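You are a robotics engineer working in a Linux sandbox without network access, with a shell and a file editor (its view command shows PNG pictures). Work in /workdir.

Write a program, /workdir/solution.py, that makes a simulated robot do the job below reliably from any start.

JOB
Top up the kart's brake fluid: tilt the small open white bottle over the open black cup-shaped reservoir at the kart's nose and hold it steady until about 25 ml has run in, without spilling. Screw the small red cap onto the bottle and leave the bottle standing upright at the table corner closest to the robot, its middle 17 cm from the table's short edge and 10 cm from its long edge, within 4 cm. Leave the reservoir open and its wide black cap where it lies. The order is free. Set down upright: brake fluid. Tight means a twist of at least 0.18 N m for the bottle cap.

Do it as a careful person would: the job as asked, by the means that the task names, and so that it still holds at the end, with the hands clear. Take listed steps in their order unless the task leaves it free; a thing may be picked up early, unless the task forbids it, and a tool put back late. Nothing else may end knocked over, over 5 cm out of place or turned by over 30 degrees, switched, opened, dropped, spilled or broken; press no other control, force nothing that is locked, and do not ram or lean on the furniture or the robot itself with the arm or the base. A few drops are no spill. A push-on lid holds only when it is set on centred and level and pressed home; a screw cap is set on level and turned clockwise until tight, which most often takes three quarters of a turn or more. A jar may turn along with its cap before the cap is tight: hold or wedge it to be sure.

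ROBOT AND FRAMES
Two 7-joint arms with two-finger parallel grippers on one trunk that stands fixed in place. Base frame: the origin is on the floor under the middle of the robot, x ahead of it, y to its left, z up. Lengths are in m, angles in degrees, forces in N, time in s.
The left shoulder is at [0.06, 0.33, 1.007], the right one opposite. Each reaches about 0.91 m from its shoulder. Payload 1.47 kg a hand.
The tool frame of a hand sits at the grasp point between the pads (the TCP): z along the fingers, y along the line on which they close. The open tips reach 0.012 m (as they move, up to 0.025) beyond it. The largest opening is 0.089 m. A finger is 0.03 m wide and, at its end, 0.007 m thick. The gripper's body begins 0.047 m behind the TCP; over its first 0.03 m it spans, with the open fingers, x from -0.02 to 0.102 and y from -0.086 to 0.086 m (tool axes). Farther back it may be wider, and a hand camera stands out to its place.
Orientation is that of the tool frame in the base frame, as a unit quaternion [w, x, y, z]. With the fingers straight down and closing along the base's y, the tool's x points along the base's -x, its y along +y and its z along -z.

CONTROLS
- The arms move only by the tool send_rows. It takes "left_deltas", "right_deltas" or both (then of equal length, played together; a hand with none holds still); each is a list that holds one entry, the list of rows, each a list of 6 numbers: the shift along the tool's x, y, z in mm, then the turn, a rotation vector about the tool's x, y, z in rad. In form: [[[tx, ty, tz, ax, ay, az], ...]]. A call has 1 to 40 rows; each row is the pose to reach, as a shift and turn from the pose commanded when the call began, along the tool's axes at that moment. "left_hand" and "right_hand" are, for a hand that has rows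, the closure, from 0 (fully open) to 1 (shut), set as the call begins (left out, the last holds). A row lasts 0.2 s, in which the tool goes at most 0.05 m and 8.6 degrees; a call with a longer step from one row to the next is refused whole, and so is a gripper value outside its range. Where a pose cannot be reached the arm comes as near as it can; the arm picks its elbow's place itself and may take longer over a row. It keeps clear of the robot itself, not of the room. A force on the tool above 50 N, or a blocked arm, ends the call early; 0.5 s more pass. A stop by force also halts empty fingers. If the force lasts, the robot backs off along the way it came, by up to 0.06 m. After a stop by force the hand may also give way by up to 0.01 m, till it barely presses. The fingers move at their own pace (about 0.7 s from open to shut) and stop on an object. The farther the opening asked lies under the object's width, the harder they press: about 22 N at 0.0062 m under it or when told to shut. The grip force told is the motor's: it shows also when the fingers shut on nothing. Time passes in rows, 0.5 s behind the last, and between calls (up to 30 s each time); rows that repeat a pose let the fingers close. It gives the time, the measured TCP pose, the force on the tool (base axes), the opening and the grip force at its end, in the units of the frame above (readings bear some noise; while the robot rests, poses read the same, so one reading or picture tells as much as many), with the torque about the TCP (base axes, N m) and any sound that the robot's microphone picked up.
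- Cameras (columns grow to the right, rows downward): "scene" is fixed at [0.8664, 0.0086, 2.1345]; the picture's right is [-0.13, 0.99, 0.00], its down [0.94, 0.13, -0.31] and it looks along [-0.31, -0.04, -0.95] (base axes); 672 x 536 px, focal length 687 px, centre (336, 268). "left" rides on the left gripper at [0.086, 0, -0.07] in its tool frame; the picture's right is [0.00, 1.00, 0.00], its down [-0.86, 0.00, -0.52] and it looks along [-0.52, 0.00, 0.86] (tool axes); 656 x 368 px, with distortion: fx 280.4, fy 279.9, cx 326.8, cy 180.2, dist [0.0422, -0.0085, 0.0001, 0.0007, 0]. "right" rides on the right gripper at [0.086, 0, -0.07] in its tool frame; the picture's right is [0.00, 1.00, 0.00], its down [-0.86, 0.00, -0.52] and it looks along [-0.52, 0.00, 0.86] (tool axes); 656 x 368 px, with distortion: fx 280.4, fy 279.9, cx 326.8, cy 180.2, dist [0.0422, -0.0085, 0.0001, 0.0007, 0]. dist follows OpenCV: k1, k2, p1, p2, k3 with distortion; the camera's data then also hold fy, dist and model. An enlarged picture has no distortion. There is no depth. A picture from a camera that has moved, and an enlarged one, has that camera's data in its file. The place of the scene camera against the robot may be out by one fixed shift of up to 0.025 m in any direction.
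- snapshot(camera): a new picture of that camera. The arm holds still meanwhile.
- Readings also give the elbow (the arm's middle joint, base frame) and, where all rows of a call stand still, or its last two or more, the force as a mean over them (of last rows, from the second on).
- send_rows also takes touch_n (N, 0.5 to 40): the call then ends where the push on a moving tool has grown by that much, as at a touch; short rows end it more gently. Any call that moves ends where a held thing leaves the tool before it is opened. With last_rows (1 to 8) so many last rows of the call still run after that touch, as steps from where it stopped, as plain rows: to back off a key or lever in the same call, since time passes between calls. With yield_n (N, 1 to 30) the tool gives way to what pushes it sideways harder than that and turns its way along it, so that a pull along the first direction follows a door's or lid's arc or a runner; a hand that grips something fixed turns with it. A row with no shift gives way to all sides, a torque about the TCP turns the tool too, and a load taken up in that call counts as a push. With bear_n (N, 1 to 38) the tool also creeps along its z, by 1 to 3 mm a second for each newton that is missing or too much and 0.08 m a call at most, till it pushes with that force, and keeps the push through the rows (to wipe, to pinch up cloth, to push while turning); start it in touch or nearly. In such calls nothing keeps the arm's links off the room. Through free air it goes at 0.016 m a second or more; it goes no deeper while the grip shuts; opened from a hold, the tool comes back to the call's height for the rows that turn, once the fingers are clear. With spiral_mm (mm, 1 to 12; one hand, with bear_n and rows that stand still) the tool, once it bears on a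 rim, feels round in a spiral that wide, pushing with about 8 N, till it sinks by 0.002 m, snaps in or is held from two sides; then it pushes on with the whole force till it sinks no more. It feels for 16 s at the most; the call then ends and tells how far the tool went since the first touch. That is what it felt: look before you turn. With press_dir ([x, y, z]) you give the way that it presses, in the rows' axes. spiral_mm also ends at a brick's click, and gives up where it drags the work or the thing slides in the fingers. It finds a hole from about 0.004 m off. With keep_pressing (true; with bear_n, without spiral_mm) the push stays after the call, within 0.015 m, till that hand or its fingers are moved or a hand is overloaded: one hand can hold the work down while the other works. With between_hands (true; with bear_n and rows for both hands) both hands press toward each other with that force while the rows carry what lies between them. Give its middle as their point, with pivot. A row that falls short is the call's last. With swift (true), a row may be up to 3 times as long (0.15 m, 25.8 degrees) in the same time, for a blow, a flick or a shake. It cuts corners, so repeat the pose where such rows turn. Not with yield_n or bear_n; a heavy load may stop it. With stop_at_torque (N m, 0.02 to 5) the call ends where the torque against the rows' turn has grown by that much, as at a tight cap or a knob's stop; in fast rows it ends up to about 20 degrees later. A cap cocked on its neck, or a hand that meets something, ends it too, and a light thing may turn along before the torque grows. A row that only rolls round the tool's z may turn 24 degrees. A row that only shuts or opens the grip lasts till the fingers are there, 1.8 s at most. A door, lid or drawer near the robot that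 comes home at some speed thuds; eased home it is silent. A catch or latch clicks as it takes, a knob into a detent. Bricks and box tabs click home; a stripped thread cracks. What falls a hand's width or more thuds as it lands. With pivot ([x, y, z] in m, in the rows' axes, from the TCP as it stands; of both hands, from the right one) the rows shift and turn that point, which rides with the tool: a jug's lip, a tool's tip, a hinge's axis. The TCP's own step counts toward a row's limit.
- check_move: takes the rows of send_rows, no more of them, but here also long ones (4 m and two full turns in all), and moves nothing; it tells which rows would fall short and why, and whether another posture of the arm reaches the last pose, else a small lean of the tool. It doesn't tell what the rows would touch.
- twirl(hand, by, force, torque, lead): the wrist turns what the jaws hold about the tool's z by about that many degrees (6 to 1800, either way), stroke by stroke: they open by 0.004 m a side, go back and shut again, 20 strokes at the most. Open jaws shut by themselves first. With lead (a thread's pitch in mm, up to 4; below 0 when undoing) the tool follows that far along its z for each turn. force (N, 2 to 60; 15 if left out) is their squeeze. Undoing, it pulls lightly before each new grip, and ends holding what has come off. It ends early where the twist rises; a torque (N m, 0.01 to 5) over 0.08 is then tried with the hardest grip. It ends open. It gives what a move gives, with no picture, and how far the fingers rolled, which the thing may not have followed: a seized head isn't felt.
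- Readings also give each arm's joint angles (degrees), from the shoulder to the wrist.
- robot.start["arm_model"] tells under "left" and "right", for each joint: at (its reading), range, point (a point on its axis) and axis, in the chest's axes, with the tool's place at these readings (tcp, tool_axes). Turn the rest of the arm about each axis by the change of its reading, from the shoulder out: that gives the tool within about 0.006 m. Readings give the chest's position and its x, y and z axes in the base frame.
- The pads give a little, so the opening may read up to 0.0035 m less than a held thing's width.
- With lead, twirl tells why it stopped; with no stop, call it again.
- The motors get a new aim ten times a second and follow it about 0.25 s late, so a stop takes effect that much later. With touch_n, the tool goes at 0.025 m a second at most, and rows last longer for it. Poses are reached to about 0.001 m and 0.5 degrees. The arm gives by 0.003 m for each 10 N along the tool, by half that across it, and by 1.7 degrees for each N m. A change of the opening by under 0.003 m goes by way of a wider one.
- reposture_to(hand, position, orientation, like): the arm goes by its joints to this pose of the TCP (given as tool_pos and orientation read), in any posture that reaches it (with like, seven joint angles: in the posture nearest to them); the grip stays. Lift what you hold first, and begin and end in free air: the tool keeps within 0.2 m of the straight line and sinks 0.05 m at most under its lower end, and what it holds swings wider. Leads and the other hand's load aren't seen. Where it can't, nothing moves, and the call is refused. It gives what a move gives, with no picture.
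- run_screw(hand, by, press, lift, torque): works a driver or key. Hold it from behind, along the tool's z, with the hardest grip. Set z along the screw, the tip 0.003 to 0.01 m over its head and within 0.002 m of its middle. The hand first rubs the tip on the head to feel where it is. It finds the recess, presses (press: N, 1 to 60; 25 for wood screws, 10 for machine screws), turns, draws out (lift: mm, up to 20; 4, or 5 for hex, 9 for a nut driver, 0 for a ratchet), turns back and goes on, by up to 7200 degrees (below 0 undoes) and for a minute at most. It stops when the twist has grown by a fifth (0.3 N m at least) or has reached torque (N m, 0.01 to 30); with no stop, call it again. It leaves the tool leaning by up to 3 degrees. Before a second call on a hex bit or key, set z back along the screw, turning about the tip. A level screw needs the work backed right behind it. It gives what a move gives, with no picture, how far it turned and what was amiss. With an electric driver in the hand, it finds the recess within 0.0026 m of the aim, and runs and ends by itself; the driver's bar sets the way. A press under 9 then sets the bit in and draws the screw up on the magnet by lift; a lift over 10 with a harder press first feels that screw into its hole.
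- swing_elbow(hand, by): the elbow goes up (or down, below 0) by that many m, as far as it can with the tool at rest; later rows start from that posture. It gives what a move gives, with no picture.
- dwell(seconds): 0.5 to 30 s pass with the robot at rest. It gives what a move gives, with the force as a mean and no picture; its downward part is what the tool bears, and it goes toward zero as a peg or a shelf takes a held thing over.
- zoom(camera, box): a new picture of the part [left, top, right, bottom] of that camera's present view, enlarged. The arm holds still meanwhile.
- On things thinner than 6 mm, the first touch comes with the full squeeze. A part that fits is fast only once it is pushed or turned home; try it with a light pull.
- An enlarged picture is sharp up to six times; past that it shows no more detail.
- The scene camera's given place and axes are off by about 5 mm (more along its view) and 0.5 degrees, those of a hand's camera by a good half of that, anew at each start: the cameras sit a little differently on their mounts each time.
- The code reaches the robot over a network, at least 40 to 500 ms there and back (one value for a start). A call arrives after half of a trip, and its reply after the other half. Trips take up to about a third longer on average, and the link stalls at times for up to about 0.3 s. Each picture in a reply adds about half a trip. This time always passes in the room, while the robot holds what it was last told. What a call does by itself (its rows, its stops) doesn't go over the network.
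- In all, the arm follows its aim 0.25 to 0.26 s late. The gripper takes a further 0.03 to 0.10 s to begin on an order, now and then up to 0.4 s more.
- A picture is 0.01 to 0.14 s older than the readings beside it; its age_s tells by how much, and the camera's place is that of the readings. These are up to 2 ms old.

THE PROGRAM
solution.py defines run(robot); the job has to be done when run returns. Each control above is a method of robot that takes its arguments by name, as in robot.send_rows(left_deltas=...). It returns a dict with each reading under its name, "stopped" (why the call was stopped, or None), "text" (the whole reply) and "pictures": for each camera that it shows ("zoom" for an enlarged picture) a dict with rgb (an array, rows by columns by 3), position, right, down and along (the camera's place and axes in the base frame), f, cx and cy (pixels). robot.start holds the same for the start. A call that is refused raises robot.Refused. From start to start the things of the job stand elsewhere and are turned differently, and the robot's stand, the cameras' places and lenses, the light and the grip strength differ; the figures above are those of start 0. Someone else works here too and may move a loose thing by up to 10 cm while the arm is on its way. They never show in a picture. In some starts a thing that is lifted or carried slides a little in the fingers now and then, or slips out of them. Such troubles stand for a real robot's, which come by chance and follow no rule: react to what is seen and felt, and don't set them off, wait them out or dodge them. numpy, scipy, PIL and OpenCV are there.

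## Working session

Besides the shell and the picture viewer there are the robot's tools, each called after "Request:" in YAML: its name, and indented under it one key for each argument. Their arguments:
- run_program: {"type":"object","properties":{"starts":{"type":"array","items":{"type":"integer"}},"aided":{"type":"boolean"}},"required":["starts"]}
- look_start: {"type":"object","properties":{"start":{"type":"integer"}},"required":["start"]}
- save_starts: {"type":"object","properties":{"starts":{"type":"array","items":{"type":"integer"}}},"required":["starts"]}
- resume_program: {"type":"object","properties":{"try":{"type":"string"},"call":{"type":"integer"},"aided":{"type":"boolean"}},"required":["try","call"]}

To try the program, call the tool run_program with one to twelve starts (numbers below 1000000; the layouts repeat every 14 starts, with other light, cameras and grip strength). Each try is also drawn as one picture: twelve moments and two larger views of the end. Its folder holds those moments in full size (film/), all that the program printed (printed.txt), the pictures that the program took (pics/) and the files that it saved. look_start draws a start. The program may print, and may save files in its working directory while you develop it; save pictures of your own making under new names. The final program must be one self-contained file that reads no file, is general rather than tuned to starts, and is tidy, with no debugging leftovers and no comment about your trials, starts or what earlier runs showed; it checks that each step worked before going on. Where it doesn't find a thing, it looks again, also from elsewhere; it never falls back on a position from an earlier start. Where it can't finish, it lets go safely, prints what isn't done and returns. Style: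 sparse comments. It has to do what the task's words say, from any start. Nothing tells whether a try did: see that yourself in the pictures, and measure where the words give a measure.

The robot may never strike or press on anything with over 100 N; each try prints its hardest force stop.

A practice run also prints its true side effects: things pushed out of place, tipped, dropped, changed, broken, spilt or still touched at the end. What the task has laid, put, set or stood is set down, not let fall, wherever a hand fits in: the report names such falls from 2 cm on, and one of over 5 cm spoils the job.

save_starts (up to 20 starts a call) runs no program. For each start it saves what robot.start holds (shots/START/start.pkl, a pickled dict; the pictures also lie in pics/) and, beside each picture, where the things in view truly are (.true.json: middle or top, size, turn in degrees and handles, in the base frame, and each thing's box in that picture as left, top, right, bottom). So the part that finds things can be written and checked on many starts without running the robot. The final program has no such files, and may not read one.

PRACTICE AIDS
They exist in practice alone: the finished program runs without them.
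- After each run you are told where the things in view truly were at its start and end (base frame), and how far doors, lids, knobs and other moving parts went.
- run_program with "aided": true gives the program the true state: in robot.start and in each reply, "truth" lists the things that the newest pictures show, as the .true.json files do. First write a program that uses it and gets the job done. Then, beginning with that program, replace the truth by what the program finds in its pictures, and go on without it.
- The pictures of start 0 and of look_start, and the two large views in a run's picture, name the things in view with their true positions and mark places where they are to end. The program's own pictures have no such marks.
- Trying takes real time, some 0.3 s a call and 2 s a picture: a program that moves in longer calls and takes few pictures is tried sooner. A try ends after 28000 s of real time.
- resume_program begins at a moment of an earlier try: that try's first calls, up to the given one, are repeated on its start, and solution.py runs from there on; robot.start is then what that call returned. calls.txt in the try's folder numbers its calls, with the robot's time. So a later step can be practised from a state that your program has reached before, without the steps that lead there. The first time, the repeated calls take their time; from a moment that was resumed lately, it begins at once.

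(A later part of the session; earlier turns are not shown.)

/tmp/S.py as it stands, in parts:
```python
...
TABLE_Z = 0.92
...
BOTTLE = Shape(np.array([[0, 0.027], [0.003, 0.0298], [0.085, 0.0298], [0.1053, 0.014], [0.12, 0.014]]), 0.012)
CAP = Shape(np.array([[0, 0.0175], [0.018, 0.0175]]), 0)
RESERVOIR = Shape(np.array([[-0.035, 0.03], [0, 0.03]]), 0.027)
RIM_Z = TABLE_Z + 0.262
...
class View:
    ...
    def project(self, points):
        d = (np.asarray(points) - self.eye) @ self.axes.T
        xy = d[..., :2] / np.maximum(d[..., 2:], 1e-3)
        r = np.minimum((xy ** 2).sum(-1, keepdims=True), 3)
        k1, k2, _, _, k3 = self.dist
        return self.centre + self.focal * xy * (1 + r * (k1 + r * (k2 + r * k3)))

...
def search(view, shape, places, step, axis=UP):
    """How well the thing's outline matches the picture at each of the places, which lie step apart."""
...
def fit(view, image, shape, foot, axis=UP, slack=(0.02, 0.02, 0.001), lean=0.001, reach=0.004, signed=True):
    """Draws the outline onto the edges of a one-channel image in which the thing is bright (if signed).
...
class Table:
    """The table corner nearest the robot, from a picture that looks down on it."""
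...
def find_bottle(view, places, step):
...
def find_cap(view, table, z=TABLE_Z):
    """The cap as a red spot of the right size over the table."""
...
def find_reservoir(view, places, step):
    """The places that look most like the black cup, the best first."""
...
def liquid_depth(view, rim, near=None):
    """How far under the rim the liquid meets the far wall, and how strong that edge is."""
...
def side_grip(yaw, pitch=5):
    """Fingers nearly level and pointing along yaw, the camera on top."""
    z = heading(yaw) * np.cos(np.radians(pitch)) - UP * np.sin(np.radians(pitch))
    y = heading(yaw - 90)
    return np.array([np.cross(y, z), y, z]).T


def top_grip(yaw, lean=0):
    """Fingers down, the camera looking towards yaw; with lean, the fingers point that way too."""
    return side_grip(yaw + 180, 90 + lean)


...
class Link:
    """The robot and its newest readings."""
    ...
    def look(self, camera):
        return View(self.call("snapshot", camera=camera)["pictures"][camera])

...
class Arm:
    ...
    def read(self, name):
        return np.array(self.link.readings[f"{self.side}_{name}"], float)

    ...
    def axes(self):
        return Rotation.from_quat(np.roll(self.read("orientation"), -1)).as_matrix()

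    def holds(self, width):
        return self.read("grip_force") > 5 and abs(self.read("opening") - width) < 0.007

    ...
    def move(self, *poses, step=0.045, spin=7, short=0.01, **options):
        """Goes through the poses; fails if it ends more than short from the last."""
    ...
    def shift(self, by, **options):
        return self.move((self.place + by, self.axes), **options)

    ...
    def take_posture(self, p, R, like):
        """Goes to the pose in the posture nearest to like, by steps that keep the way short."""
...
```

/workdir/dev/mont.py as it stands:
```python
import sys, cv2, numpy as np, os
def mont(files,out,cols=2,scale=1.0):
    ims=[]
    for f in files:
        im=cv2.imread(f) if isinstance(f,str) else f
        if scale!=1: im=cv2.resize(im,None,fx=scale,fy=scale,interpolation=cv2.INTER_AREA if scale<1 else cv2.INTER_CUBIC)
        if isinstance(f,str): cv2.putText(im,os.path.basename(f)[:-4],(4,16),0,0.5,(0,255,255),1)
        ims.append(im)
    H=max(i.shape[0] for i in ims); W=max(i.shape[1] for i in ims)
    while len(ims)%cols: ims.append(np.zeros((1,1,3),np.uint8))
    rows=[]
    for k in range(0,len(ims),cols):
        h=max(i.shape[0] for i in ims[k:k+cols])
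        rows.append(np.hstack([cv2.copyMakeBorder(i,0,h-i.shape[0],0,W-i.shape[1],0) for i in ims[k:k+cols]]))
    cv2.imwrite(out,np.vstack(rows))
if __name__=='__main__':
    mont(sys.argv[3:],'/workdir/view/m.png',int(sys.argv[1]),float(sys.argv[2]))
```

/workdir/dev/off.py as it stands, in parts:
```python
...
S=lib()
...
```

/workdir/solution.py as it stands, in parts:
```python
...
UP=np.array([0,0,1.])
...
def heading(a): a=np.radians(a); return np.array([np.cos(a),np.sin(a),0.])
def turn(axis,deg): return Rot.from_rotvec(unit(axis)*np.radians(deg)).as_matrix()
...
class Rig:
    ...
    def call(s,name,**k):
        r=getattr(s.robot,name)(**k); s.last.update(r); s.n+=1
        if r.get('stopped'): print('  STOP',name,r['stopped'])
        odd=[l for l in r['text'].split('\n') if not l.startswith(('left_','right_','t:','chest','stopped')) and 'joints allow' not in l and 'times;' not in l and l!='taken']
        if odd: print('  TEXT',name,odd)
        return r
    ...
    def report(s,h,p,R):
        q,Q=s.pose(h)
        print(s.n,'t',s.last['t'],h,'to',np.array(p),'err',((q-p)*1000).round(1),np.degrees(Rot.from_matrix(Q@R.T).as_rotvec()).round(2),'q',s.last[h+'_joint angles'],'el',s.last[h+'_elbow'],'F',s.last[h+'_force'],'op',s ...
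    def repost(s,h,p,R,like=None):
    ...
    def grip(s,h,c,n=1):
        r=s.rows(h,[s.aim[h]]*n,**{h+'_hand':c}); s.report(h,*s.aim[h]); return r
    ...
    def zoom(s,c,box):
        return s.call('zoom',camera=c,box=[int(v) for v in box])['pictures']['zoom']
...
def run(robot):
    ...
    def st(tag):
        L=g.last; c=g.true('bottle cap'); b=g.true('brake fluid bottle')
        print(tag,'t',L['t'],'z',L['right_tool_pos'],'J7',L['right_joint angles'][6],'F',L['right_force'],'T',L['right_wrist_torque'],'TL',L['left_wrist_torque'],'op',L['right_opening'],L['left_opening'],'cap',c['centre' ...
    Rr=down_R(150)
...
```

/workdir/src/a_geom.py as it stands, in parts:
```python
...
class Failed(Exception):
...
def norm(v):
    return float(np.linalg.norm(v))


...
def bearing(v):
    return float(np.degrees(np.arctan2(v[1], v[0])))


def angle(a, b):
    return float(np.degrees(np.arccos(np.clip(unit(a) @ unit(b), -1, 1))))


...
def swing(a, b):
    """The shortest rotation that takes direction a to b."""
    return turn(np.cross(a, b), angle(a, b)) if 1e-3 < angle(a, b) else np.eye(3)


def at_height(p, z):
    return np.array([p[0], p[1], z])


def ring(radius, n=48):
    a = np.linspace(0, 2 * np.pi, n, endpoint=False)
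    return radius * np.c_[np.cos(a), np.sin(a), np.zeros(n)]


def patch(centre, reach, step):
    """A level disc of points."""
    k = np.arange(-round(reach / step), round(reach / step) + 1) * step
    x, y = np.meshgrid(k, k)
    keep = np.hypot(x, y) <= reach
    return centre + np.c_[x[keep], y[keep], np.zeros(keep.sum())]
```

```bash
cd /workdir; cat > src/d_job.py <<'E'

DOSE = 25.0  # ml
EMPTY_BOTTLE = 30.0  # g
DENSITY = 1.05  # g/ml
GOAL_FROM_SHORT_EDGE, GOAL_FROM_LONG_EDGE = 0.17, 0.10
TWIST = 0.3  # N m, well over what counts as tight
CAP_GRIP = 0.028  # TCP over the cap's foot
CAP_CLEAR = 0.35  # closure that clears the cap

# Poses in free air, each with joint angles that suit the work that follows.
LEFT_READY = (np.array([0.44, 0.04, 1.2]), side_grip(0), [14, -21, 27, 125, -100, 33, 115])
RIGHT_LEVEL = (np.array([0.42, -0.36, 1.32]), side_grip(50, 21), [-40, -30, 10, 110, 65, 80, -70])
RIGHT_DOWN = (np.array([0.42, -0.3, 1.2]), top_grip(-30), [10, -12, 3, 100, 0, 95, -140])

CAMERA_AT = np.array([0.086, 0, -0.07])
CAMERA_DIP = 31.2  # degrees towards the fingers

# The gripper round the bottle, as boxes in the tool's frame: fingers, links, body, camera.
GRIPPER = [((-0.016, 0.016), (-0.046, 0.046), (-0.03, 0.025)), ((-0.016, 0.016), (-0.062, 0.062), (-0.045, -0.02)),
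           ((-0.016, 0.016), (-0.08, 0.08), (-0.08, -0.04)), ((-0.04, 0.04), (-0.052, 0.052), (-0.15, -0.047)),
           ((0.066, 0.118), (-0.023, 0.023), (-0.102, -0.057))]


def box_points(box, step=0.005):
    return np.stack(np.meshgrid(*(np.linspace(a, b, int((b - a) / step) + 2) for a, b in box)), -1).reshape(-1, 3)


def spill_tilt(ml):
    """The tilt at which the bottle, filled with that much, begins to run."""
    x, y, z = box_points(((-0.03, 0.03), (-0.03, 0.03), (0.002, 0.12)), 0.002).T
    inside = np.hypot(x, y) < np.interp(z, *BOTTLE.profile.T) - 0.002
    cell = np.prod([np.diff(np.unique(c))[0] for c in (x, y, z)]) * 1e6
    tilts = np.arange(100, 29, -5)
    kept = [(inside & ((z - 0.12) * np.cos(a) < (x - BOTTLE.bore) * np.sin(a))).sum() * cell for a in np.radians(tilts)]
    return float(np.interp(ml, kept, tilts))


class Pour:
    """Hand poses that keep the bottle's lip over the reservoir, as low as clears it."""

    def __init__(self, rim, yaw, foot, axis):
        self.rim, self.yaw, self.axis = rim, yaw, axis
        level = side_grip(yaw)
        self.upright = swing(level @ axis, UP) @ level
        self.lip = foot + axis * 0.12 + heading(yaw - 90) @ self.upright * BOTTLE.bore
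        skin = [ring(np.interp(h, *BOTTLE.profile.T), 24) + UP * h for h in np.linspace(0, 0.12, 41)]
        self.solid = np.vstack([foot + np.vstack(skin) @ self.upright, *map(box_points, GRIPPER)]) - self.lip

    def pose(self, tilt):
        R = turn(heading(self.yaw), tilt) @ self.upright
        lip = self.rim - 0.006 * heading(self.yaw - 90)
        solid = lip - self.rim + self.solid @ R.T
        outside = np.maximum(np.hypot(solid[:, 0], solid[:, 1]) - 0.036, 0)
        return lip + UP * (0.01 - (solid[:, 2] + 3 * outside).min()) - R @ self.lip, R

    def path(self, start, end):
        return [self.pose(a) for a in np.linspace(start, end, int(abs(end - start) / 3) + 2)[1:]]

    def tilt(self, R):
        return angle(R @ self.axis, UP)


class Job:
    def __init__(self, robot):
        self.link = Link(robot)
        self.left, self.right = Arm(self.link, "left"), Arm(self.link, "right")
        self.table = self.rim = self.goal = self.bottle = self.cap = None
        self.scene_error = np.zeros(3)
        self.squint = 0.0  # how far aside the left camera sees what the fingers centre
        self.held = None  # the bottle's foot and axis in the left tool's frame
        self.first_depth = None
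        self.poured = 0.0

    # Looking

    def scene(self):
        view = self.link.look("scene")
        view.eye = view.eye - self.scene_error
        return view

    def left_view(self):
        view = self.link.look("left")
        view.eye = view.eye - self.left.axes[:, 1] * self.squint
        return view

    def survey(self):
        self.right.take_posture(*RIGHT_LEVEL)
        view = self.scene()
        self.table = Table(view)
        cups = find_reservoir(view, self.table.places(RIM_Z, 0.003, 0.06), 0.003)
        if not cups:
            raise Failed("the reservoir is not in view")
        self.rim = cups[0]
        bottle = find_bottle(view, self.table.places(TABLE_Z, 0.003, 0.02), 0.003)
        self.bottle = bottle and bottle.foot
        # The kart lies lengthwise, so the short edge is the one by its nose.
        long, short = sorted(self.table.edges, key=lambda edge: edge @ (self.rim - self.table.corner))
        self.goal = self.table.corner + GOAL_FROM_SHORT_EDGE * long + GOAL_FROM_LONG_EDGE * short
        self.left.take_posture(*LEFT_READY)

    def seek_bottle(self):
        """Looks over the whole table: with the scene camera, then with the left hand's from two sides."""
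        places = self.table.places(TABLE_Z, 0.003, 0.02)
        for yaw in (None, -25, 5):
            if yaw is not None:
                self.left.move((LEFT_READY[0], side_grip(yaw, 30)))
            found = find_bottle(self.scene() if yaw is None else self.left_view(), places, 0.003)
            if found:
                return found.foot
        raise Failed("the bottle is not in view")

    def seek_cap(self):
        """Looks over the whole table: with the scene camera, then with the right hand's from two sides."""
        for yaw in (None, 20, -30):
            if yaw is not None:
                self.right.move((RIGHT_DOWN[0], top_grip(yaw)))
            found = find_cap(self.scene() if yaw is None else self.link.look("right"), self.table)
            if found:
                return found.foot
        raise Failed("the cap is not in view")

    def check_bottle(self):
        """Measures how the bottle sits in the left hand."""
        view = self.left_view()
        p, R = self.left.place, self.left.axes
        foot, axis = self.held
        if not self.left.holds(0.059):
            raise Failed("the bottle is not in the hand")
        best = fit(view, view.white, BOTTLE, p + R @ foot, R @ axis, (0.01,) * 3, 0.1)
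        if best.quality < 0.7:
            slides = box_points(((-0.035, 0.015), (0, 0), (-0.015, 0.015)), 0.002)
            for pitch in (-16, -8, 0, 8, 16):
                Q = R @ turn([0, 1, 0], pitch)
                places = p + Q @ foot + slides @ R.T
                place = places[np.argmax(search(view, BOTTLE, places, 0.002, Q @ axis))]
                best = max(best, fit(view, view.white, BOTTLE, place, Q @ axis, (0.01,) * 3, 0.1), key=lambda f: f.quality)
        if best.quality < 0.4:
            raise Failed("the bottle cannot be made out in the hand")
        self.held = (best.foot - p) @ R, best.axis @ R
        return best

    # The bottle

    def approach_yaw(self, foot):
        return bearing(foot - self.left.shoulder) + 24

    def grasp_bottle(self, height):
        """Closes the left hand round the standing bottle, looking again at each stage of the way."""
        stages = [(0.13, 0.17), (0.09, height), (0.0, height)]
        if self.bottle is None:
            self.bottle = self.seek_bottle()
        stage = 0 if self.left.place[2] > TABLE_Z + 0.1 else 1
        for _ in range(10):
            yaw = self.approach_yaw(self.bottle)
            back, up = stages[stage]
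            self.left.move((at_height(self.bottle - back * heading(yaw), TABLE_Z + up), side_grip(yaw)),
                           closure=0.0, step=0.025 if stage == 2 else 0.045)
            view = self.left_view()
            reach, step = (0.03, 0.002) if stage == 2 else (0.13, 0.003)
            found = find_bottle(view, patch(self.bottle, reach, step), step)
            moved = norm((found.foot - self.bottle)[:2]) if found else np.inf
            if found:
                self.bottle = at_height(found.foot, TABLE_Z)
            if moved < (0.05, 0.015, 0.004)[stage]:
                if stage == 2:
                    break
                stage += 1
            elif stage < 2 or not found:
                if stage:
                    self.left.shift(-(0.12 - back) * heading(yaw))
                    self.left.shift(UP * (stages[0][1] - height))
                stage = 0
                if not found:
                    self.left.move(LEFT_READY[:2])
                    self.bottle = self.seek_bottle()
        else:
            raise Failed("the bottle does not stay where it was seen")
        self.left.grip(1.0)
        self.held = (found.foot - self.left.place) @ self.left.axes, UP @ self.left.axes
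        self.check_bottle()
        foot, axis = self.held
        aside = (foot + axis * height)[1]
        self.squint += aside
        self.held = foot - [0, aside, 0], axis

    def lift_bottle(self):
        """Draws the bottle out from under whatever may be over it, and up."""
        p, R = self.left.place, self.left.axes
        back = -heading(bearing(R[:, 2]))
        self.left.move((p + UP * 0.008, R), (p + 0.04 * back + UP * 0.025, R), step=0.02)
        self.check_bottle()
        self.left.move((p + 0.08 * back + UP * 0.13, R), LEFT_READY[:2])

    def stand_bottle(self, place):
        """Sets the held bottle down upright, lets go and draws the hand back."""
        yaw = self.approach_yaw(place)
        for clearance in (0.06, 0.006):
            foot, axis = self.held
            R = swing(side_grip(yaw) @ axis, UP) @ side_grip(yaw)
            self.left.move((place + UP * clearance - R @ foot, R))
            if clearance > 0.01:
                self.check_bottle()
        if not self.left.shift(-UP * 0.02, step=0.004, touch_n=3.0):
            raise Failed("the table was not felt under the bottle")
        self.bottle = place
        self.release_bottle()

    def release_bottle(self):
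        self.left.grip(0.0)
        self.held = None
        self.left.shift(-0.12 * heading(bearing(self.left.axes[:, 2])))

    # Pouring

    def watch_reservoir(self):
        """Brings the right camera over the reservoir, measures the rim and returns the box to zoom to."""
        for aside, dip in ((20, 52), (10, 60), (30, 46)):
            yaw = bearing(self.rim - self.right.shoulder) + aside
            R = side_grip(yaw, dip - CAMERA_DIP)
            self.right.move((self.rim - 0.3 * side_grip(yaw, dip)[:, 2] - R @ CAMERA_AT, R))
            view = self.link.look("right")
            for place in find_reservoir(view, patch(self.rim, 0.06, 0.002), 0.002):
                box = [int(c) for c in np.tile(view.project(place - UP * 0.008), 2) + [-60, -38, 60, 38]]
                close = self.link.zoom("right", box)
                rim = fit(close, close.green, RESERVOIR, place, slack=(0.01,) * 3, signed=False)
                if rim.quality > 0.55 and liquid_depth(close, rim.foot)[1] > 0.15:
                    error = at_height(self.rim - rim.foot, 0)
                    self.scene_error = self.scene_error + error
                    self.table.corner, self.goal, self.rim = self.table.corner - error, self.goal - error, rim.foot
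                    return box
        raise Failed("the fluid in the reservoir cannot be made out")

    def gauge(self, box):
        """Reads from the level in the reservoir how much has run in."""
        view = self.link.zoom("right", box)
        per_metre = np.pi * RESERVOIR.bore ** 2 * 1e6
        if self.first_depth is None:
            self.first_depth = liquid_depth(view, self.rim)[0]
        depth, edge = liquid_depth(view, self.rim, self.first_depth - self.poured / per_metre)
        if edge < 0.1:
            raise Failed("the level in the reservoir is lost from view")
        self.poured = (self.first_depth - depth) * per_metre
        return self.link.readings["t"]

    def pour(self, box, yaw):
        weight = -self.link.call("dwell", seconds=5)["left_mean force"][2]
        dry = spill_tilt((weight / 9.81e-3 - EMPTY_BOTTLE) / DENSITY + 25)
        self.check_bottle()
        pour = Pour(self.rim, yaw, *self.held)
        then = self.gauge(box)
        self.left.move(*pour.path(15, dry), step=0.02, spin=5)
        self.check_bottle()
        pour, tilt = Pour(self.rim, yaw, *self.held), dry
        for _ in range(60):
            before = self.poured
            now = self.gauge(box)
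            flow, then = max(self.poured - before, 0) / (now - then), now
            if self.poured + 0.8 * flow > DOSE - 1:
                break
            missing = DOSE + 2 - self.poured - 3 * flow
            step = np.clip(missing / 14, 0, 1.2)
            if tilt + step > 110:
                raise Failed("the bottle runs dry")
            self.left.move(pour.pose(tilt + step), spin=2)
            tilt += step
        self.left.move(*pour.path(tilt, tilt - 10), spin=7)
        self.link.call("dwell", seconds=1)
        self.gauge(box)
        self.left.move(*pour.path(tilt - 10, 15), step=0.02, spin=5)

    def top_up(self):
        self.grasp_bottle(0.056)
        self.lift_bottle()
        yaw = bearing(self.rim - self.left.shoulder) + 27
        before = (self.rim - 0.13 * heading(yaw) + UP * 0.1, side_grip(yaw))
        beside = (self.rim + 0.1 * heading(yaw + 100) + UP * 0.1, side_grip(yaw))
        self.left.move(before, beside)
        self.pour(self.watch_reservoir(), yaw)
        self.left.move(beside)
        self.right.move(RIGHT_LEVEL[:2])
        self.left.move(before, LEFT_READY[:2])
        self.stand_bottle(self.goal)
        if self.poured < DOSE - 4:
            raise Failed(f"only {self.poured:.0f} ml have run in")

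    # The cap

    def fetch_cap(self):
        self.right.take_posture(*RIGHT_DOWN)
        foot = self.seek_cap()
        yaw = bearing(foot - self.right.shoulder)
        R = top_grip(yaw - 45)
        above = (at_height(foot - 0.07 * heading(yaw), TABLE_Z + 0.17), R)
        self.right.move(above, closure=CAP_CLEAR)
        for height in (0.09, 0.05):
            found = find_cap(self.link.look("right"), self.table)
            if not found:
                raise Failed("the cap is not where it was seen")
            foot = at_height(found.foot, TABLE_Z)
            self.right.move((foot + UP * height, R))
        found = find_cap(self.link.look("right"), self.table)
        foot = at_height(found.foot, TABLE_Z)
        self.right.move((foot + UP * CAP_GRIP, R), step=0.015)
        self.right.grip(1.0)
        if not self.right.holds(0.035):
            raise Failed("the cap is not in the hand")
        self.right.move((foot + UP * 0.09, R), above)

    def see_cap(self, guess):
        view = self.left_view()
        found = fit(view, view.red, CAP, guess, slack=(0.01,) * 3, lean=0.03, reach=0.007)
        if found.quality < 0.5:
            raise Failed("the cap cannot be made out over the bottle")
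        return found

    def seat_cap(self):
        """Sets the cap on the neck; returns its middle in the right tool's frame."""
        neck = self.check_bottle().foot + UP * 0.12
        R = top_grip(bearing(self.left.axes[:, 2]))
        self.right.move((neck + UP * (CAP_GRIP + 0.008), R))
        # Seen at two opposite rolls, the cap tells its place in the fingers from the camera's own error.
        seen = []
        for roll in (180, -180):
            self.right.roll(roll)
            seen.append(self.see_cap(self.right.place - UP * CAP_GRIP).foot - self.right.place)
        centre = (seen[1] - seen[0]) / 2 @ self.right.axes * [1, 1, 0]
        cap = self.right.place + seen[1]
        for _ in range(3):
            off = neck + UP * 0.003 - cap
            self.right.move((self.right.place + off, R))
            cap = self.see_cap(cap + off).foot
            if norm((neck - cap)[:2]) < 0.0006:
                break
        top = self.right.place[2] + neck[2] - cap[2]
        touched = self.right.shift(-UP * 0.022, step=0.004, touch_n=4.0)
        if not touched or top - self.right.place[2] < 0.007:
            raise Failed("the cap does not go over the neck")
        return centre

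    def twist(self):
        return float(self.right.read("wrist_torque") @ -self.right.axes[:, 2]) * -1

    def tighten(self, centre):
        pivot = centre.tolist()
        self.right.shift(-UP * 0.001)
        for _ in range(12):
            room = 170 - self.right.read("joint angles")[6]
            if room < 25:
                self.right.grip(CAP_CLEAR)
                self.right.roll(-240)
                self.right.grip(1.0)
                continue
            stroke = min(room - 15, 100)
            if self.right.roll(stroke, 8, 0.004 * stroke / 360, pivot=pivot, stop_at_torque=0.14):
                for _ in range(10):
                    self.right.roll(3, 2, pivot=pivot)
                    if self.twist() > TWIST:
                        return
        raise Failed("the cap does not get tight")

    def close_bottle(self):
        self.fetch_cap()
        yaw = self.approach_yaw(self.bottle)
        self.right.move((self.bottle + UP * 0.2, top_grip(yaw)))
        self.grasp_bottle(0.052)
        self.tighten(self.seat_cap())
        self.right.grip(CAP_CLEAR)
        self.right.shift(UP * 0.06)
        self.right.move(RIGHT_DOWN[:2])
        self.release_bottle()

    def work(self):
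        self.survey()
        self.top_up()
        self.close_bottle()


def run(robot):
    Job(robot).work()
E
cat > dev/trace.py <<'E'


# ---- development only ----
import pickle as _pickle, time as _time, traceback as _tb
np.set_printoptions(precision=4, suppress=True, linewidth=220)
_call = Link.call
_N = [0]
def _traced(self, name, **a):
    r = _call(self, name, **a); _N[0] += 1; L = self.readings
    who = [f.name for f in _tb.extract_stack()[:-1] if f.name in vars(Job)][-1:]
    side = a.get("hand") or ("left" if "left_deltas" in a else "right" if "right_deltas" in a else None)
    s = f"{_N[0]} t{L['t']} {''.join(who)} {name} {a.get('camera', '')}"
    if side:
        s += f"{side[0].upper()} {L[side+'_tool_pos']} q{[round(x) for x in L[side+'_joint angles']]} F{L[side+'_force']} T{L[side+'_wrist_torque']} op{L[side+'_opening']}/{L[side+'_grip_force']}"
    odd = [l for l in r['text'].split('\n') if l and not l.startswith(('left_', 'right_', 't:', 'chest', 'stopped', 'truth')) and 'joints allow' not in l and 'times;' not in l and l != 'taken']
    if r.get("stopped"): s += f" STOP[{r['stopped']}]"
    if odd: s += f" TEXT{odd}"
    if "truth" in r and name == "snapshot":
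        s += " TRUE " + "; ".join(f"{t['name'][-6:]} {t['centre']} y{t['yaw']} t{t['tilt']}" for t in r["truth"] if t["name"] in ("brake fluid bottle", "bottle cap"))
    print(s)
    return r
Link.call = _traced
def _show(owner, name, more=None):
    f = vars(owner)[name] if isinstance(owner, type) else owner[name]
    def g(*a, **k):
        t = _time.process_time(); r = f(*a, **k)
        print("    ", name, "->", r, more(*a) if more else "", f"({_time.process_time()-t:.1f}s)")
        return r
    setattr(owner, name, g) if isinstance(owner, type) else owner.__setitem__(name, g)
for _n in ("find_bottle", "find_cap", "find_reservoir", "spill_tilt", "liquid_depth"): _show(globals(), _n)
_show(Job, "check_bottle", lambda j: f"held {j.held} squint {j.squint:.4f}")
_show(Job, "see_cap"); _show(Job, "seat_cap")
_show(Job, "watch_reservoir", lambda j: f"rim {j.rim} err {j.scene_error} goal {j.goal}")
_show(Job, "gauge", lambda j, *a: f"POURED {j.poured:.1f} tilt {angle(j.left.axes @ j.held[1], UP):.1f}")
E
cat > build.sh <<'E'
#!/bin/bash
cd /workdir; cat src/[a-z]_*.py "$@" > solution.py; python3 -m py_compile solution.py && wc -l solution.py
E
chmod +x build.sh; ./build.sh dev/trace.py; cd dev; python3 - <<'E'
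from off import *
print([round(S.spill_tilt(v),1) for v in (100,131,156,200,230)])
R=S.side_grip(17); P=S.Pour(np.array([0.63,0.226,1.182]),17,np.array([0,0,-0.056])@R,S.UP@R)
for a in (15,25,35,45,55,65,70,75,80,85,95):
    p,Q=P.pose(a); print(a,p,(p+Q@P.lip-P.rim)*1000,round(P.tilt(Q),1))
E
```

```text
881 solution.py
[82.6, 77.8, 73.9, 63.9, 42.9]
15 [0.62   0.2587 1.2531] [ -1.7542   5.7378 129.7891] 15.0
25 [0.6172 0.268  1.2448] [ -1.7542   5.7378 115.6866] 25.0
35 [0.6146 0.2762 1.2392] [ -1.7542   5.7378 102.7332] 35.0
45 [0.6125 0.2831 1.2459] [ -1.7542   5.7378 100.6483] 45.0
55 [0.6109 0.2885 1.2423] [-1.7542  5.7378 87.1414] 55.0
65 [0.6098 0.2921 1.2417] [-1.7542  5.7378 75.9148] 65.0
70 [0.6095 0.2932 1.2402] [-1.7542  5.7378 68.7924] 70.0
75 [0.6093 0.2938 1.229 ] [-1.7542  5.7378 51.9963] 75.0
80 [0.6092 0.294  1.2177] [-1.7542  5.7378 35.0043] 80.0
85 [0.6093 0.2937 1.2148] [-1.7542  5.7378 26.4544] 85.0
95 [0.6099 0.2917 1.2187] [-1.7542  5.7378 19.1618] 95.0
```

```bash
cd /workdir; python3 - <<'E'
s=open('src/d_job.py').read()
s=s.replace("- 0.036, 0)","- 0.036, 0)").replace("3 * outside","6 * outside")
s=s.replace('''        return float(self.right.read("wrist_torque") @ -self.right.axes[:, 2]) * -1''','''        return self.right.read("wrist_torque")[2]''')
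open('src/d_job.py','w').write(s)
E
./build.sh dev/trace.py
```

```text
881 solution.py
```

Request:
run_program:
  starts: [1,9,11]
  aided: true

```text
start 1: the program crashed; ended at 130 s after 91 calls; force stops 0; side effects: fluid bottle is still touched; fluid bottle/cap is still touched; picture: runs/014_start1/film.png
truly, at the start (base frame, m): brake fluid bottle middle [0.601, -0.116, 0.98], turned 147.0 degrees; brake fluid reservoir middle [0.63, 0.155, 1.152], turned -45.0 degrees; build table front strip top [0.651, -0.368, 0.92], turned -45.0 degrees; near front hub middle [0.708, -0.222, 1.09], turned to -0.0 degrees (shut 0.0, open 360.0)
truly, at the end (base frame, m): brake fluid bottle middle [0.476, -0.183, 0.98], turned 127.0 degrees; brake fluid reservoir middle [0.63, 0.155, 1.152], turned -45.0 degrees; build table front strip top [0.651, -0.368, 0.92], turned -45.0 degrees; bottle cap middle [0.474, -0.182, 1.049], turned -59.0 degrees; near front hub middle [0.708, -0.222, 1.09], turned to -0.0 degrees (shut 0.0, open 360.0); near front spindle middle [0.726, -0.157, 1.076], turned to -0.0 degrees (shut -27.0, open 27.0); near tie rod middle [0.701, -0.05, 1.074], turned to -0.0 degrees (shut -20.0, open 20.0); brake pedal middle [0.787, -0.002, 1.12], turned to -0.0 degrees (shut 0.0, open 14.0)
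truly, parts that move: near front hub turns from 0 (shut) to 360 (open) degrees: -0 at the start, -0 to -0 on the way, -0 at the end; near front spindle turns from -27 (shut) to 27 (open) degrees: -0 at the start, -0 to -0 on the way, -0 at the end; near tie rod turns from -20 (shut) to 20 (open) degrees: -0 at the start, -0 to -0 on the way, -0 at the end; brake pedal turns from 0 (shut) to 14 (open) degrees: -0 at the start, -0 to -0 on the way, -0 at the end; throttle pedal turns from 0 (shut) to 14 (open) degrees: -0 at the start, -0 to -0 on the way, -0 at the end; far tie rod turns from -20 (shut) to 20 (open) degrees: -0 at the start, -0 to -0 on the way, -0 at the end
eft TRUE bottle [0.475, -0.183, 0.98] y127.0 t0; le cap [0.48, -0.183, 1.059] y118.0 t0
     see_cap -> Fit(foot=array([ 0.4821, -0.1847,  1.0501]), axis=array([0.002 , 0.0071, 1.    ]), quality=0.8809523809523809)  (0.1s)
85 t125.0 seat_cap send_rows R [0.4736, -0.1819, 1.0781] q[12, -8, 7, 107, 1, 81, -134] F[-0.3, -0.6, -0.7] T[-0.01, -0.03, -0.01] op0.0345/22.5
86 t125.0 left_view snapshot left TRUE bottle [0.476, -0.183, 0.98] y127.0 t0; le cap [0.471, -0.18, 1.059] y-59.0 t0
     see_cap -> Fit(foot=array([ 0.4727, -0.181 ,  1.0503]), axis=array([-0.0059,  0.0064,  1.    ]), quality=1.0)  (0.1s)
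87 t126.5 seat_cap send_rows R [0.4789, -0.1845, 1.071] q[12, -7, 7, 107, 1, 80, -134] F[0.7, -0.8, 0.7] T[0.05, -0.01, -0.01] op0.0345/21.6
88 t126.5 left_view snapshot left TRUE bottle [0.475, -0.183, 0.98] y127.0 t0; le cap [0.475, -0.183, 1.052] y-59.0 t0
     see_cap -> Fit(foot=array([ 0.4777, -0.1837,  1.0428]), axis=array([-0.0068,  0.0047,  1.    ]), quality=1.0)  (0.1s)
89 t127.9 seat_cap send_rows R [0.4771, -0.1847, 1.0723] q[12, -8, 7, 108, 1, 79, -135] F[-0.4, -0.2, -0.3] T[0.02, -0.02, 0.01] op0.0345/22.6
90 t127.9 left_view snapshot left TRUE bottle [0.476, -0.183, 0.98] y127.0 t0; le cap [0.474, -0.182, 1.053] y-59.0 t0
     see_cap -> Fit(foot=array([ 0.4757, -0.1835,  1.0443]), axis=array([-0.0106, -0.0003,  0.9999]), quality=1.0)  (0.1s)
91 t129.9 seat_cap send_rows R [0.4771, -0.1841, 1.0683] q[12, -8, 7, 109, 1, 79, -135] F[0.1, -0.7, 0.7] T[0.02, 0.0, 0.01] op0.0345/22.0 STOP[stopped in row 4 (right hand): the force on the tool changed by as much as was asked; the commanded pose now lies on the row's line, as far along as the tool got]
Traceback (most recent call last):
  File "solution.py", line 847, in run
    Job(robot).work()
    ~~~~~~~~~~~~~~~^^
  File "solution.py", line 843, in work
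    self.close_bottle()
    ~~~~~~~~~~~~~~~~~^^
  File "solution.py", line 834, in close_bottle
    self.tighten(self.seat_cap())
                 ~~~~~~~~~~~~~^^
  File "solution.py", line 873, in g
    t = _time.process_time(); r = f(*a, **k)
                                  ~^^^^^^^^^
  File "solution.py", line 805, in seat_cap
    raise Failed("the cap does not go over the neck")
<run_path>.Failed: the cap does not go over the neck

start 9: the program crashed; ended at 126 s after 95 calls; force stops 0; side effects: fluid bottle is still touched; fluid bottle/cap is still touched; picture: runs/014_start9/film.png
truly, at the start (base frame, m): brake fluid bottle middle [0.716, -0.116, 0.98], turned -168.0 degrees; brake fluid reservoir middle [0.701, 0.155, 1.152], turned -45.0 degrees; build table front strip top [0.721, -0.368, 0.92], turned -45.0 degrees
truly, at the end (base frame, m): brake fluid bottle middle [0.545, -0.188, 0.98], turned -179.0 degrees; brake fluid reservoir middle [0.701, 0.155, 1.152], turned -45.0 degrees; build table front strip top [0.721, -0.368, 0.92], turned -45.0 degrees; bottle cap middle [0.543, -0.186, 1.049], turned -56.0 degrees; near front hub middle [0.779, -0.222, 1.09], turned to -0.0 degrees (shut 0.0, open 360.0); near front spindle middle [0.797, -0.157, 1.076], turned to -0.0 degrees (shut -27.0, open 27.0); near tie rod middle [0.771, -0.05, 1.074], turned to -0.0 degrees (shut -20.0, open 20.0); brake pedal middle [0.857, -0.002, 1.12], turned to -0.0 degrees (shut 0.0, open 14.0)
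truly, parts that move: near front hub turns from 0 (shut) to 360 (open) degrees: -0 at the start, -0 to -0 on the way, -0 at the end; near tie rod turns from -20 (shut) to 20 (open) degrees: -0 at the start, -0 to -0 on the way, -0 at the end; near front spindle turns from -27 (shut) to 27 (open) degrees: -0 at the start, -0 to -0 on the way, -0 at the end; brake pedal turns from 0 (shut) to 14 (open) degrees: -0 at the start, -0 to -0 on the way, -0 at the end; throttle pedal turns from 0 (shut) to 14 (open) degrees: -0 at the start, -0 to -0 on the way, -0 at the end; far tie rod turns from -20 (shut) to 20 (open) degrees: -0 at the start, -0 to -0 on the way, -0 at the end
] y-179.0 t0; le cap [0.542, -0.187, 1.055] y124.0 t0
     see_cap -> Fit(foot=array([ 0.5416, -0.1873,  1.043 ]), axis=array([-0.01  , -0.0014,  0.9999]), quality=0.8846153846153846)  (0.1s)
89 t121.3 seat_cap send_rows R [0.5429, -0.1882, 1.0727] q[6, 5, 11, 94, -1, 81, -140] F[-0.1, 0.9, 0.3] T[0.0, 0.01, 0.01] op0.0348/23.2
90 t121.3 left_view snapshot left TRUE bottle [0.545, -0.188, 0.98] y-179.0 t0; le cap [0.545, -0.189, 1.055] y-56.0 t0
     see_cap -> Fit(foot=array([ 0.545, -0.19 ,  1.043]), axis=array([-0.0083, -0.0046,  1.    ]), quality=0.7735849056603774)  (0.1s)
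91 t122.5 seat_cap send_rows R [0.5419, -0.1858, 1.0707] q[7, 5, 11, 94, -1, 81, -140] F[0.6, -0.3, -0.9] T[0.0, 0.04, 0.01] op0.0348/23.2
92 t122.5 left_view snapshot left TRUE bottle [0.545, -0.188, 0.98] y-179.0 t0; le cap [0.544, -0.187, 1.053] y-56.0 t0
     see_cap -> Fit(foot=array([ 0.5446, -0.1879,  1.0408]), axis=array([-0.0111, -0.0034,  0.9999]), quality=0.873015873015873)  (0.0s)
93 t123.7 seat_cap send_rows R [0.5411, -0.1849, 1.0706] q[6, 5, 11, 95, -1, 81, -140] F[-0.4, 0.4, 0.3] T[0.0, -0.02, 0.0] op0.0348/23.2
94 t123.7 left_view snapshot left TRUE bottle [0.545, -0.188, 0.98] y-179.0 t0; le cap [0.543, -0.186, 1.052] y-56.0 t0
     see_cap -> Fit(foot=array([ 0.544 , -0.1875,  1.0399]), axis=array([-0.016 ,  0.0007,  0.9999]), quality=0.8705882352941177)  (0.1s)
95 t125.5 seat_cap send_rows R [0.5411, -0.1848, 1.0669] q[6, 5, 11, 95, -1, 80, -140] F[0.3, 1.0, 0.9] T[0.0, -0.01, -0.03] op0.0348/23.2 STOP[stopped in row 4 (right hand): the force on the tool changed by as much as was asked; the commanded pose now lies on the row's line, as far along as the tool got]
Traceback (most recent call last):
  File "solution.py", line 847, in run
    Job(robot).work()
    ~~~~~~~~~~~~~~~^^
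  File "solution.py", line 843, in work
    self.close_bottle()
    ~~~~~~~~~~~~~~~~~^^
  File "solution.py", line 834, in close_bottle
    self.tighten(self.seat_cap())
                 ~~~~~~~~~~~~~^^
  File "solution.py", line 873, in g
    t = _time.process_time(); r = f(*a, **k)
                                  ~^^^^^^^^^
  File "solution.py", line 805, in seat_cap
    raise Failed("the cap does not go over the neck")
<run_path>.Failed: the cap does not go over the neck

start 11: the program crashed; ended at 70 s after 45 calls; force stops 0; side effects: none; picture: runs/014_start11/film.png
truly, at the start (base frame, m): brake fluid bottle middle [0.451, -0.01, 0.98], turned -144.0 degrees; brake fluid reservoir middle [0.63, 0.155, 1.152], turned -45.0 degrees; build table front strip top [0.651, -0.368, 0.92], turned -45.0 degrees; near front hub middle [0.708, -0.222, 1.09], turned to -0.0 degrees (shut 0.0, open 360.0)
truly, at the end (base frame, m): brake fluid bottle middle [0.451, -0.01, 0.98], turned -144.0 degrees; brake fluid reservoir middle [0.63, 0.155, 1.152], turned -45.0 degrees; build table front strip top [0.651, -0.368, 0.92], turned -45.0 degrees; bottle cap middle [0.53, 0.021, 0.929], turned -45.0 degrees; near tie rod middle [0.701, -0.05, 1.074], turned to -0.0 degrees (shut -20.0, open 20.0); brake pedal middle [0.787, -0.002, 1.12], turned to -0.0 degrees (shut 0.0, open 14.0); near front spindle middle [0.726, -0.157, 1.076], turned to -0.0 degrees (shut -27.0, open 27.0); near front hub middle [0.708, -0.222, 1.09], turned to -0.0 degrees (shut 0.0, open 360.0)
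truly, parts that move: near front hub turns from 0 (shut) to 360 (open) degrees: -0 at the start, -0 to -0 on the way, -0 at the end; near front spindle turns from -27 (shut) to 27 (open) degrees: -0 at the start, -0 to -0 on the way, -0 at the end; near tie rod turns from -20 (shut) to 20 (open) degrees: -0 at the start, -0 to -0 on the way, -0 at the end; brake pedal turns from 0 (shut) to 14 (open) degrees: -0 at the start, -0 to -0 on the way, -0 at the end
, -0.01, 0.01] op0.0885/0.0
36 t57.6 grasp_bottle send_rows L [0.4404, 0.0403, 1.1992] q[20, -33, 28, 138, -88, 40, 111] F[0.1, 0.5, 0.1] T[0.0, 0.0, 0.02] op0.0885/0.1
37 t57.6 scene snapshot scene TRUE bottle [0.451, -0.01, 0.98] y-144.0 t0; le cap [0.53, 0.021, 0.929] y-45.0 t0
     find_bottle -> Fit(foot=array([ 0.4502, -0.0073,  0.9201]), axis=array([-0.0001, -0.    ,  1.    ]), quality=0.9281575755590681)  (1.6s)
38 t61.5 grasp_bottle send_rows L [0.3251, 0.0306, 1.0906] q[32, -50, 30, 161, -97, 30, 128] F[-0.1, 0.2, -0.3] T[0.02, -0.02, -0.02] op0.0885/0.0
39 t61.5 left_view snapshot left TRUE bottle [0.451, -0.01, 0.98] y-144.0 t0; le cap [0.53, 0.021, 0.929] y-45.0 t0
     find_bottle -> Fit(foot=array([ 0.4486, -0.0081,  0.9179]), axis=array([-0.0001, -0.0001,  1.    ]), quality=0.8043478260869565)  (0.3s)
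40 t64.0 grasp_bottle send_rows L [0.3621, 0.0175, 0.9764] q[24, -22, 43, 161, -119, 52, 158] F[0.2, 0.1, -0.4] T[-0.01, -0.01, 0.02] op0.0885/0.1
41 t64.0 left_view snapshot left TRUE bottle [0.451, -0.01, 0.98] y-144.0 t0; le cap [0.53, 0.021, 0.929] y-45.0 t0
     find_bottle -> None  (0.5s)
42 t65.9 grasp_bottle send_rows L [0.3335, 0.0267, 0.9759] q[28, -29, 46, 165, -112, 50, 157] F[0.0, 0.6, -0.5] T[0.02, -0.02, -0.01] op0.0885/0.1
43 t67.7 grasp_bottle send_rows L [0.3343, 0.027, 1.09] q[32, -48, 30, 160, -101, 31, 132] F[0.5, -0.5, -1.0] T[-0.03, 0.04, -0.04] op0.0885/0.1
44 t69.6 grasp_bottle send_rows L [0.4395, 0.0384, 1.2004] q[20, -33, 28, 137, -87, 40, 110] F[1.2, 0.5, -0.3] T[-0.01, 0.01, 0.01] op0.0885/0.1
45 t69.6 scene snapshot scene TRUE bottle [0.451, -0.01, 0.98] y-144.0 t0; le cap [0.53, 0.021, 0.929] y-45.0 t0
     find_bottle -> Fit(foot=array([ 0.4502, -0.0073,  0.9201]), axis=array([-0.0001, -0.    ,  1.    ]), quality=0.917989417989418)  (1.5s)
Traceback (most recent call last):
  File "solution.py", line 847, in run
    Job(robot).work()
    ~~~~~~~~~~~~~~~^^
  File "solution.py", line 842, in work
    self.top_up()
    ~~~~~~~~~~~^^
  File "solution.py", line 740, in top_up
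    self.grasp_bottle(0.056)
    ~~~~~~~~~~~~~~~~~^^^^^^^
  File "solution.py", line 645, in grasp_bottle
    raise Failed("the bottle does not stay where it was seen")
<run_path>.Failed: the bottle does not stay where it was seen
```

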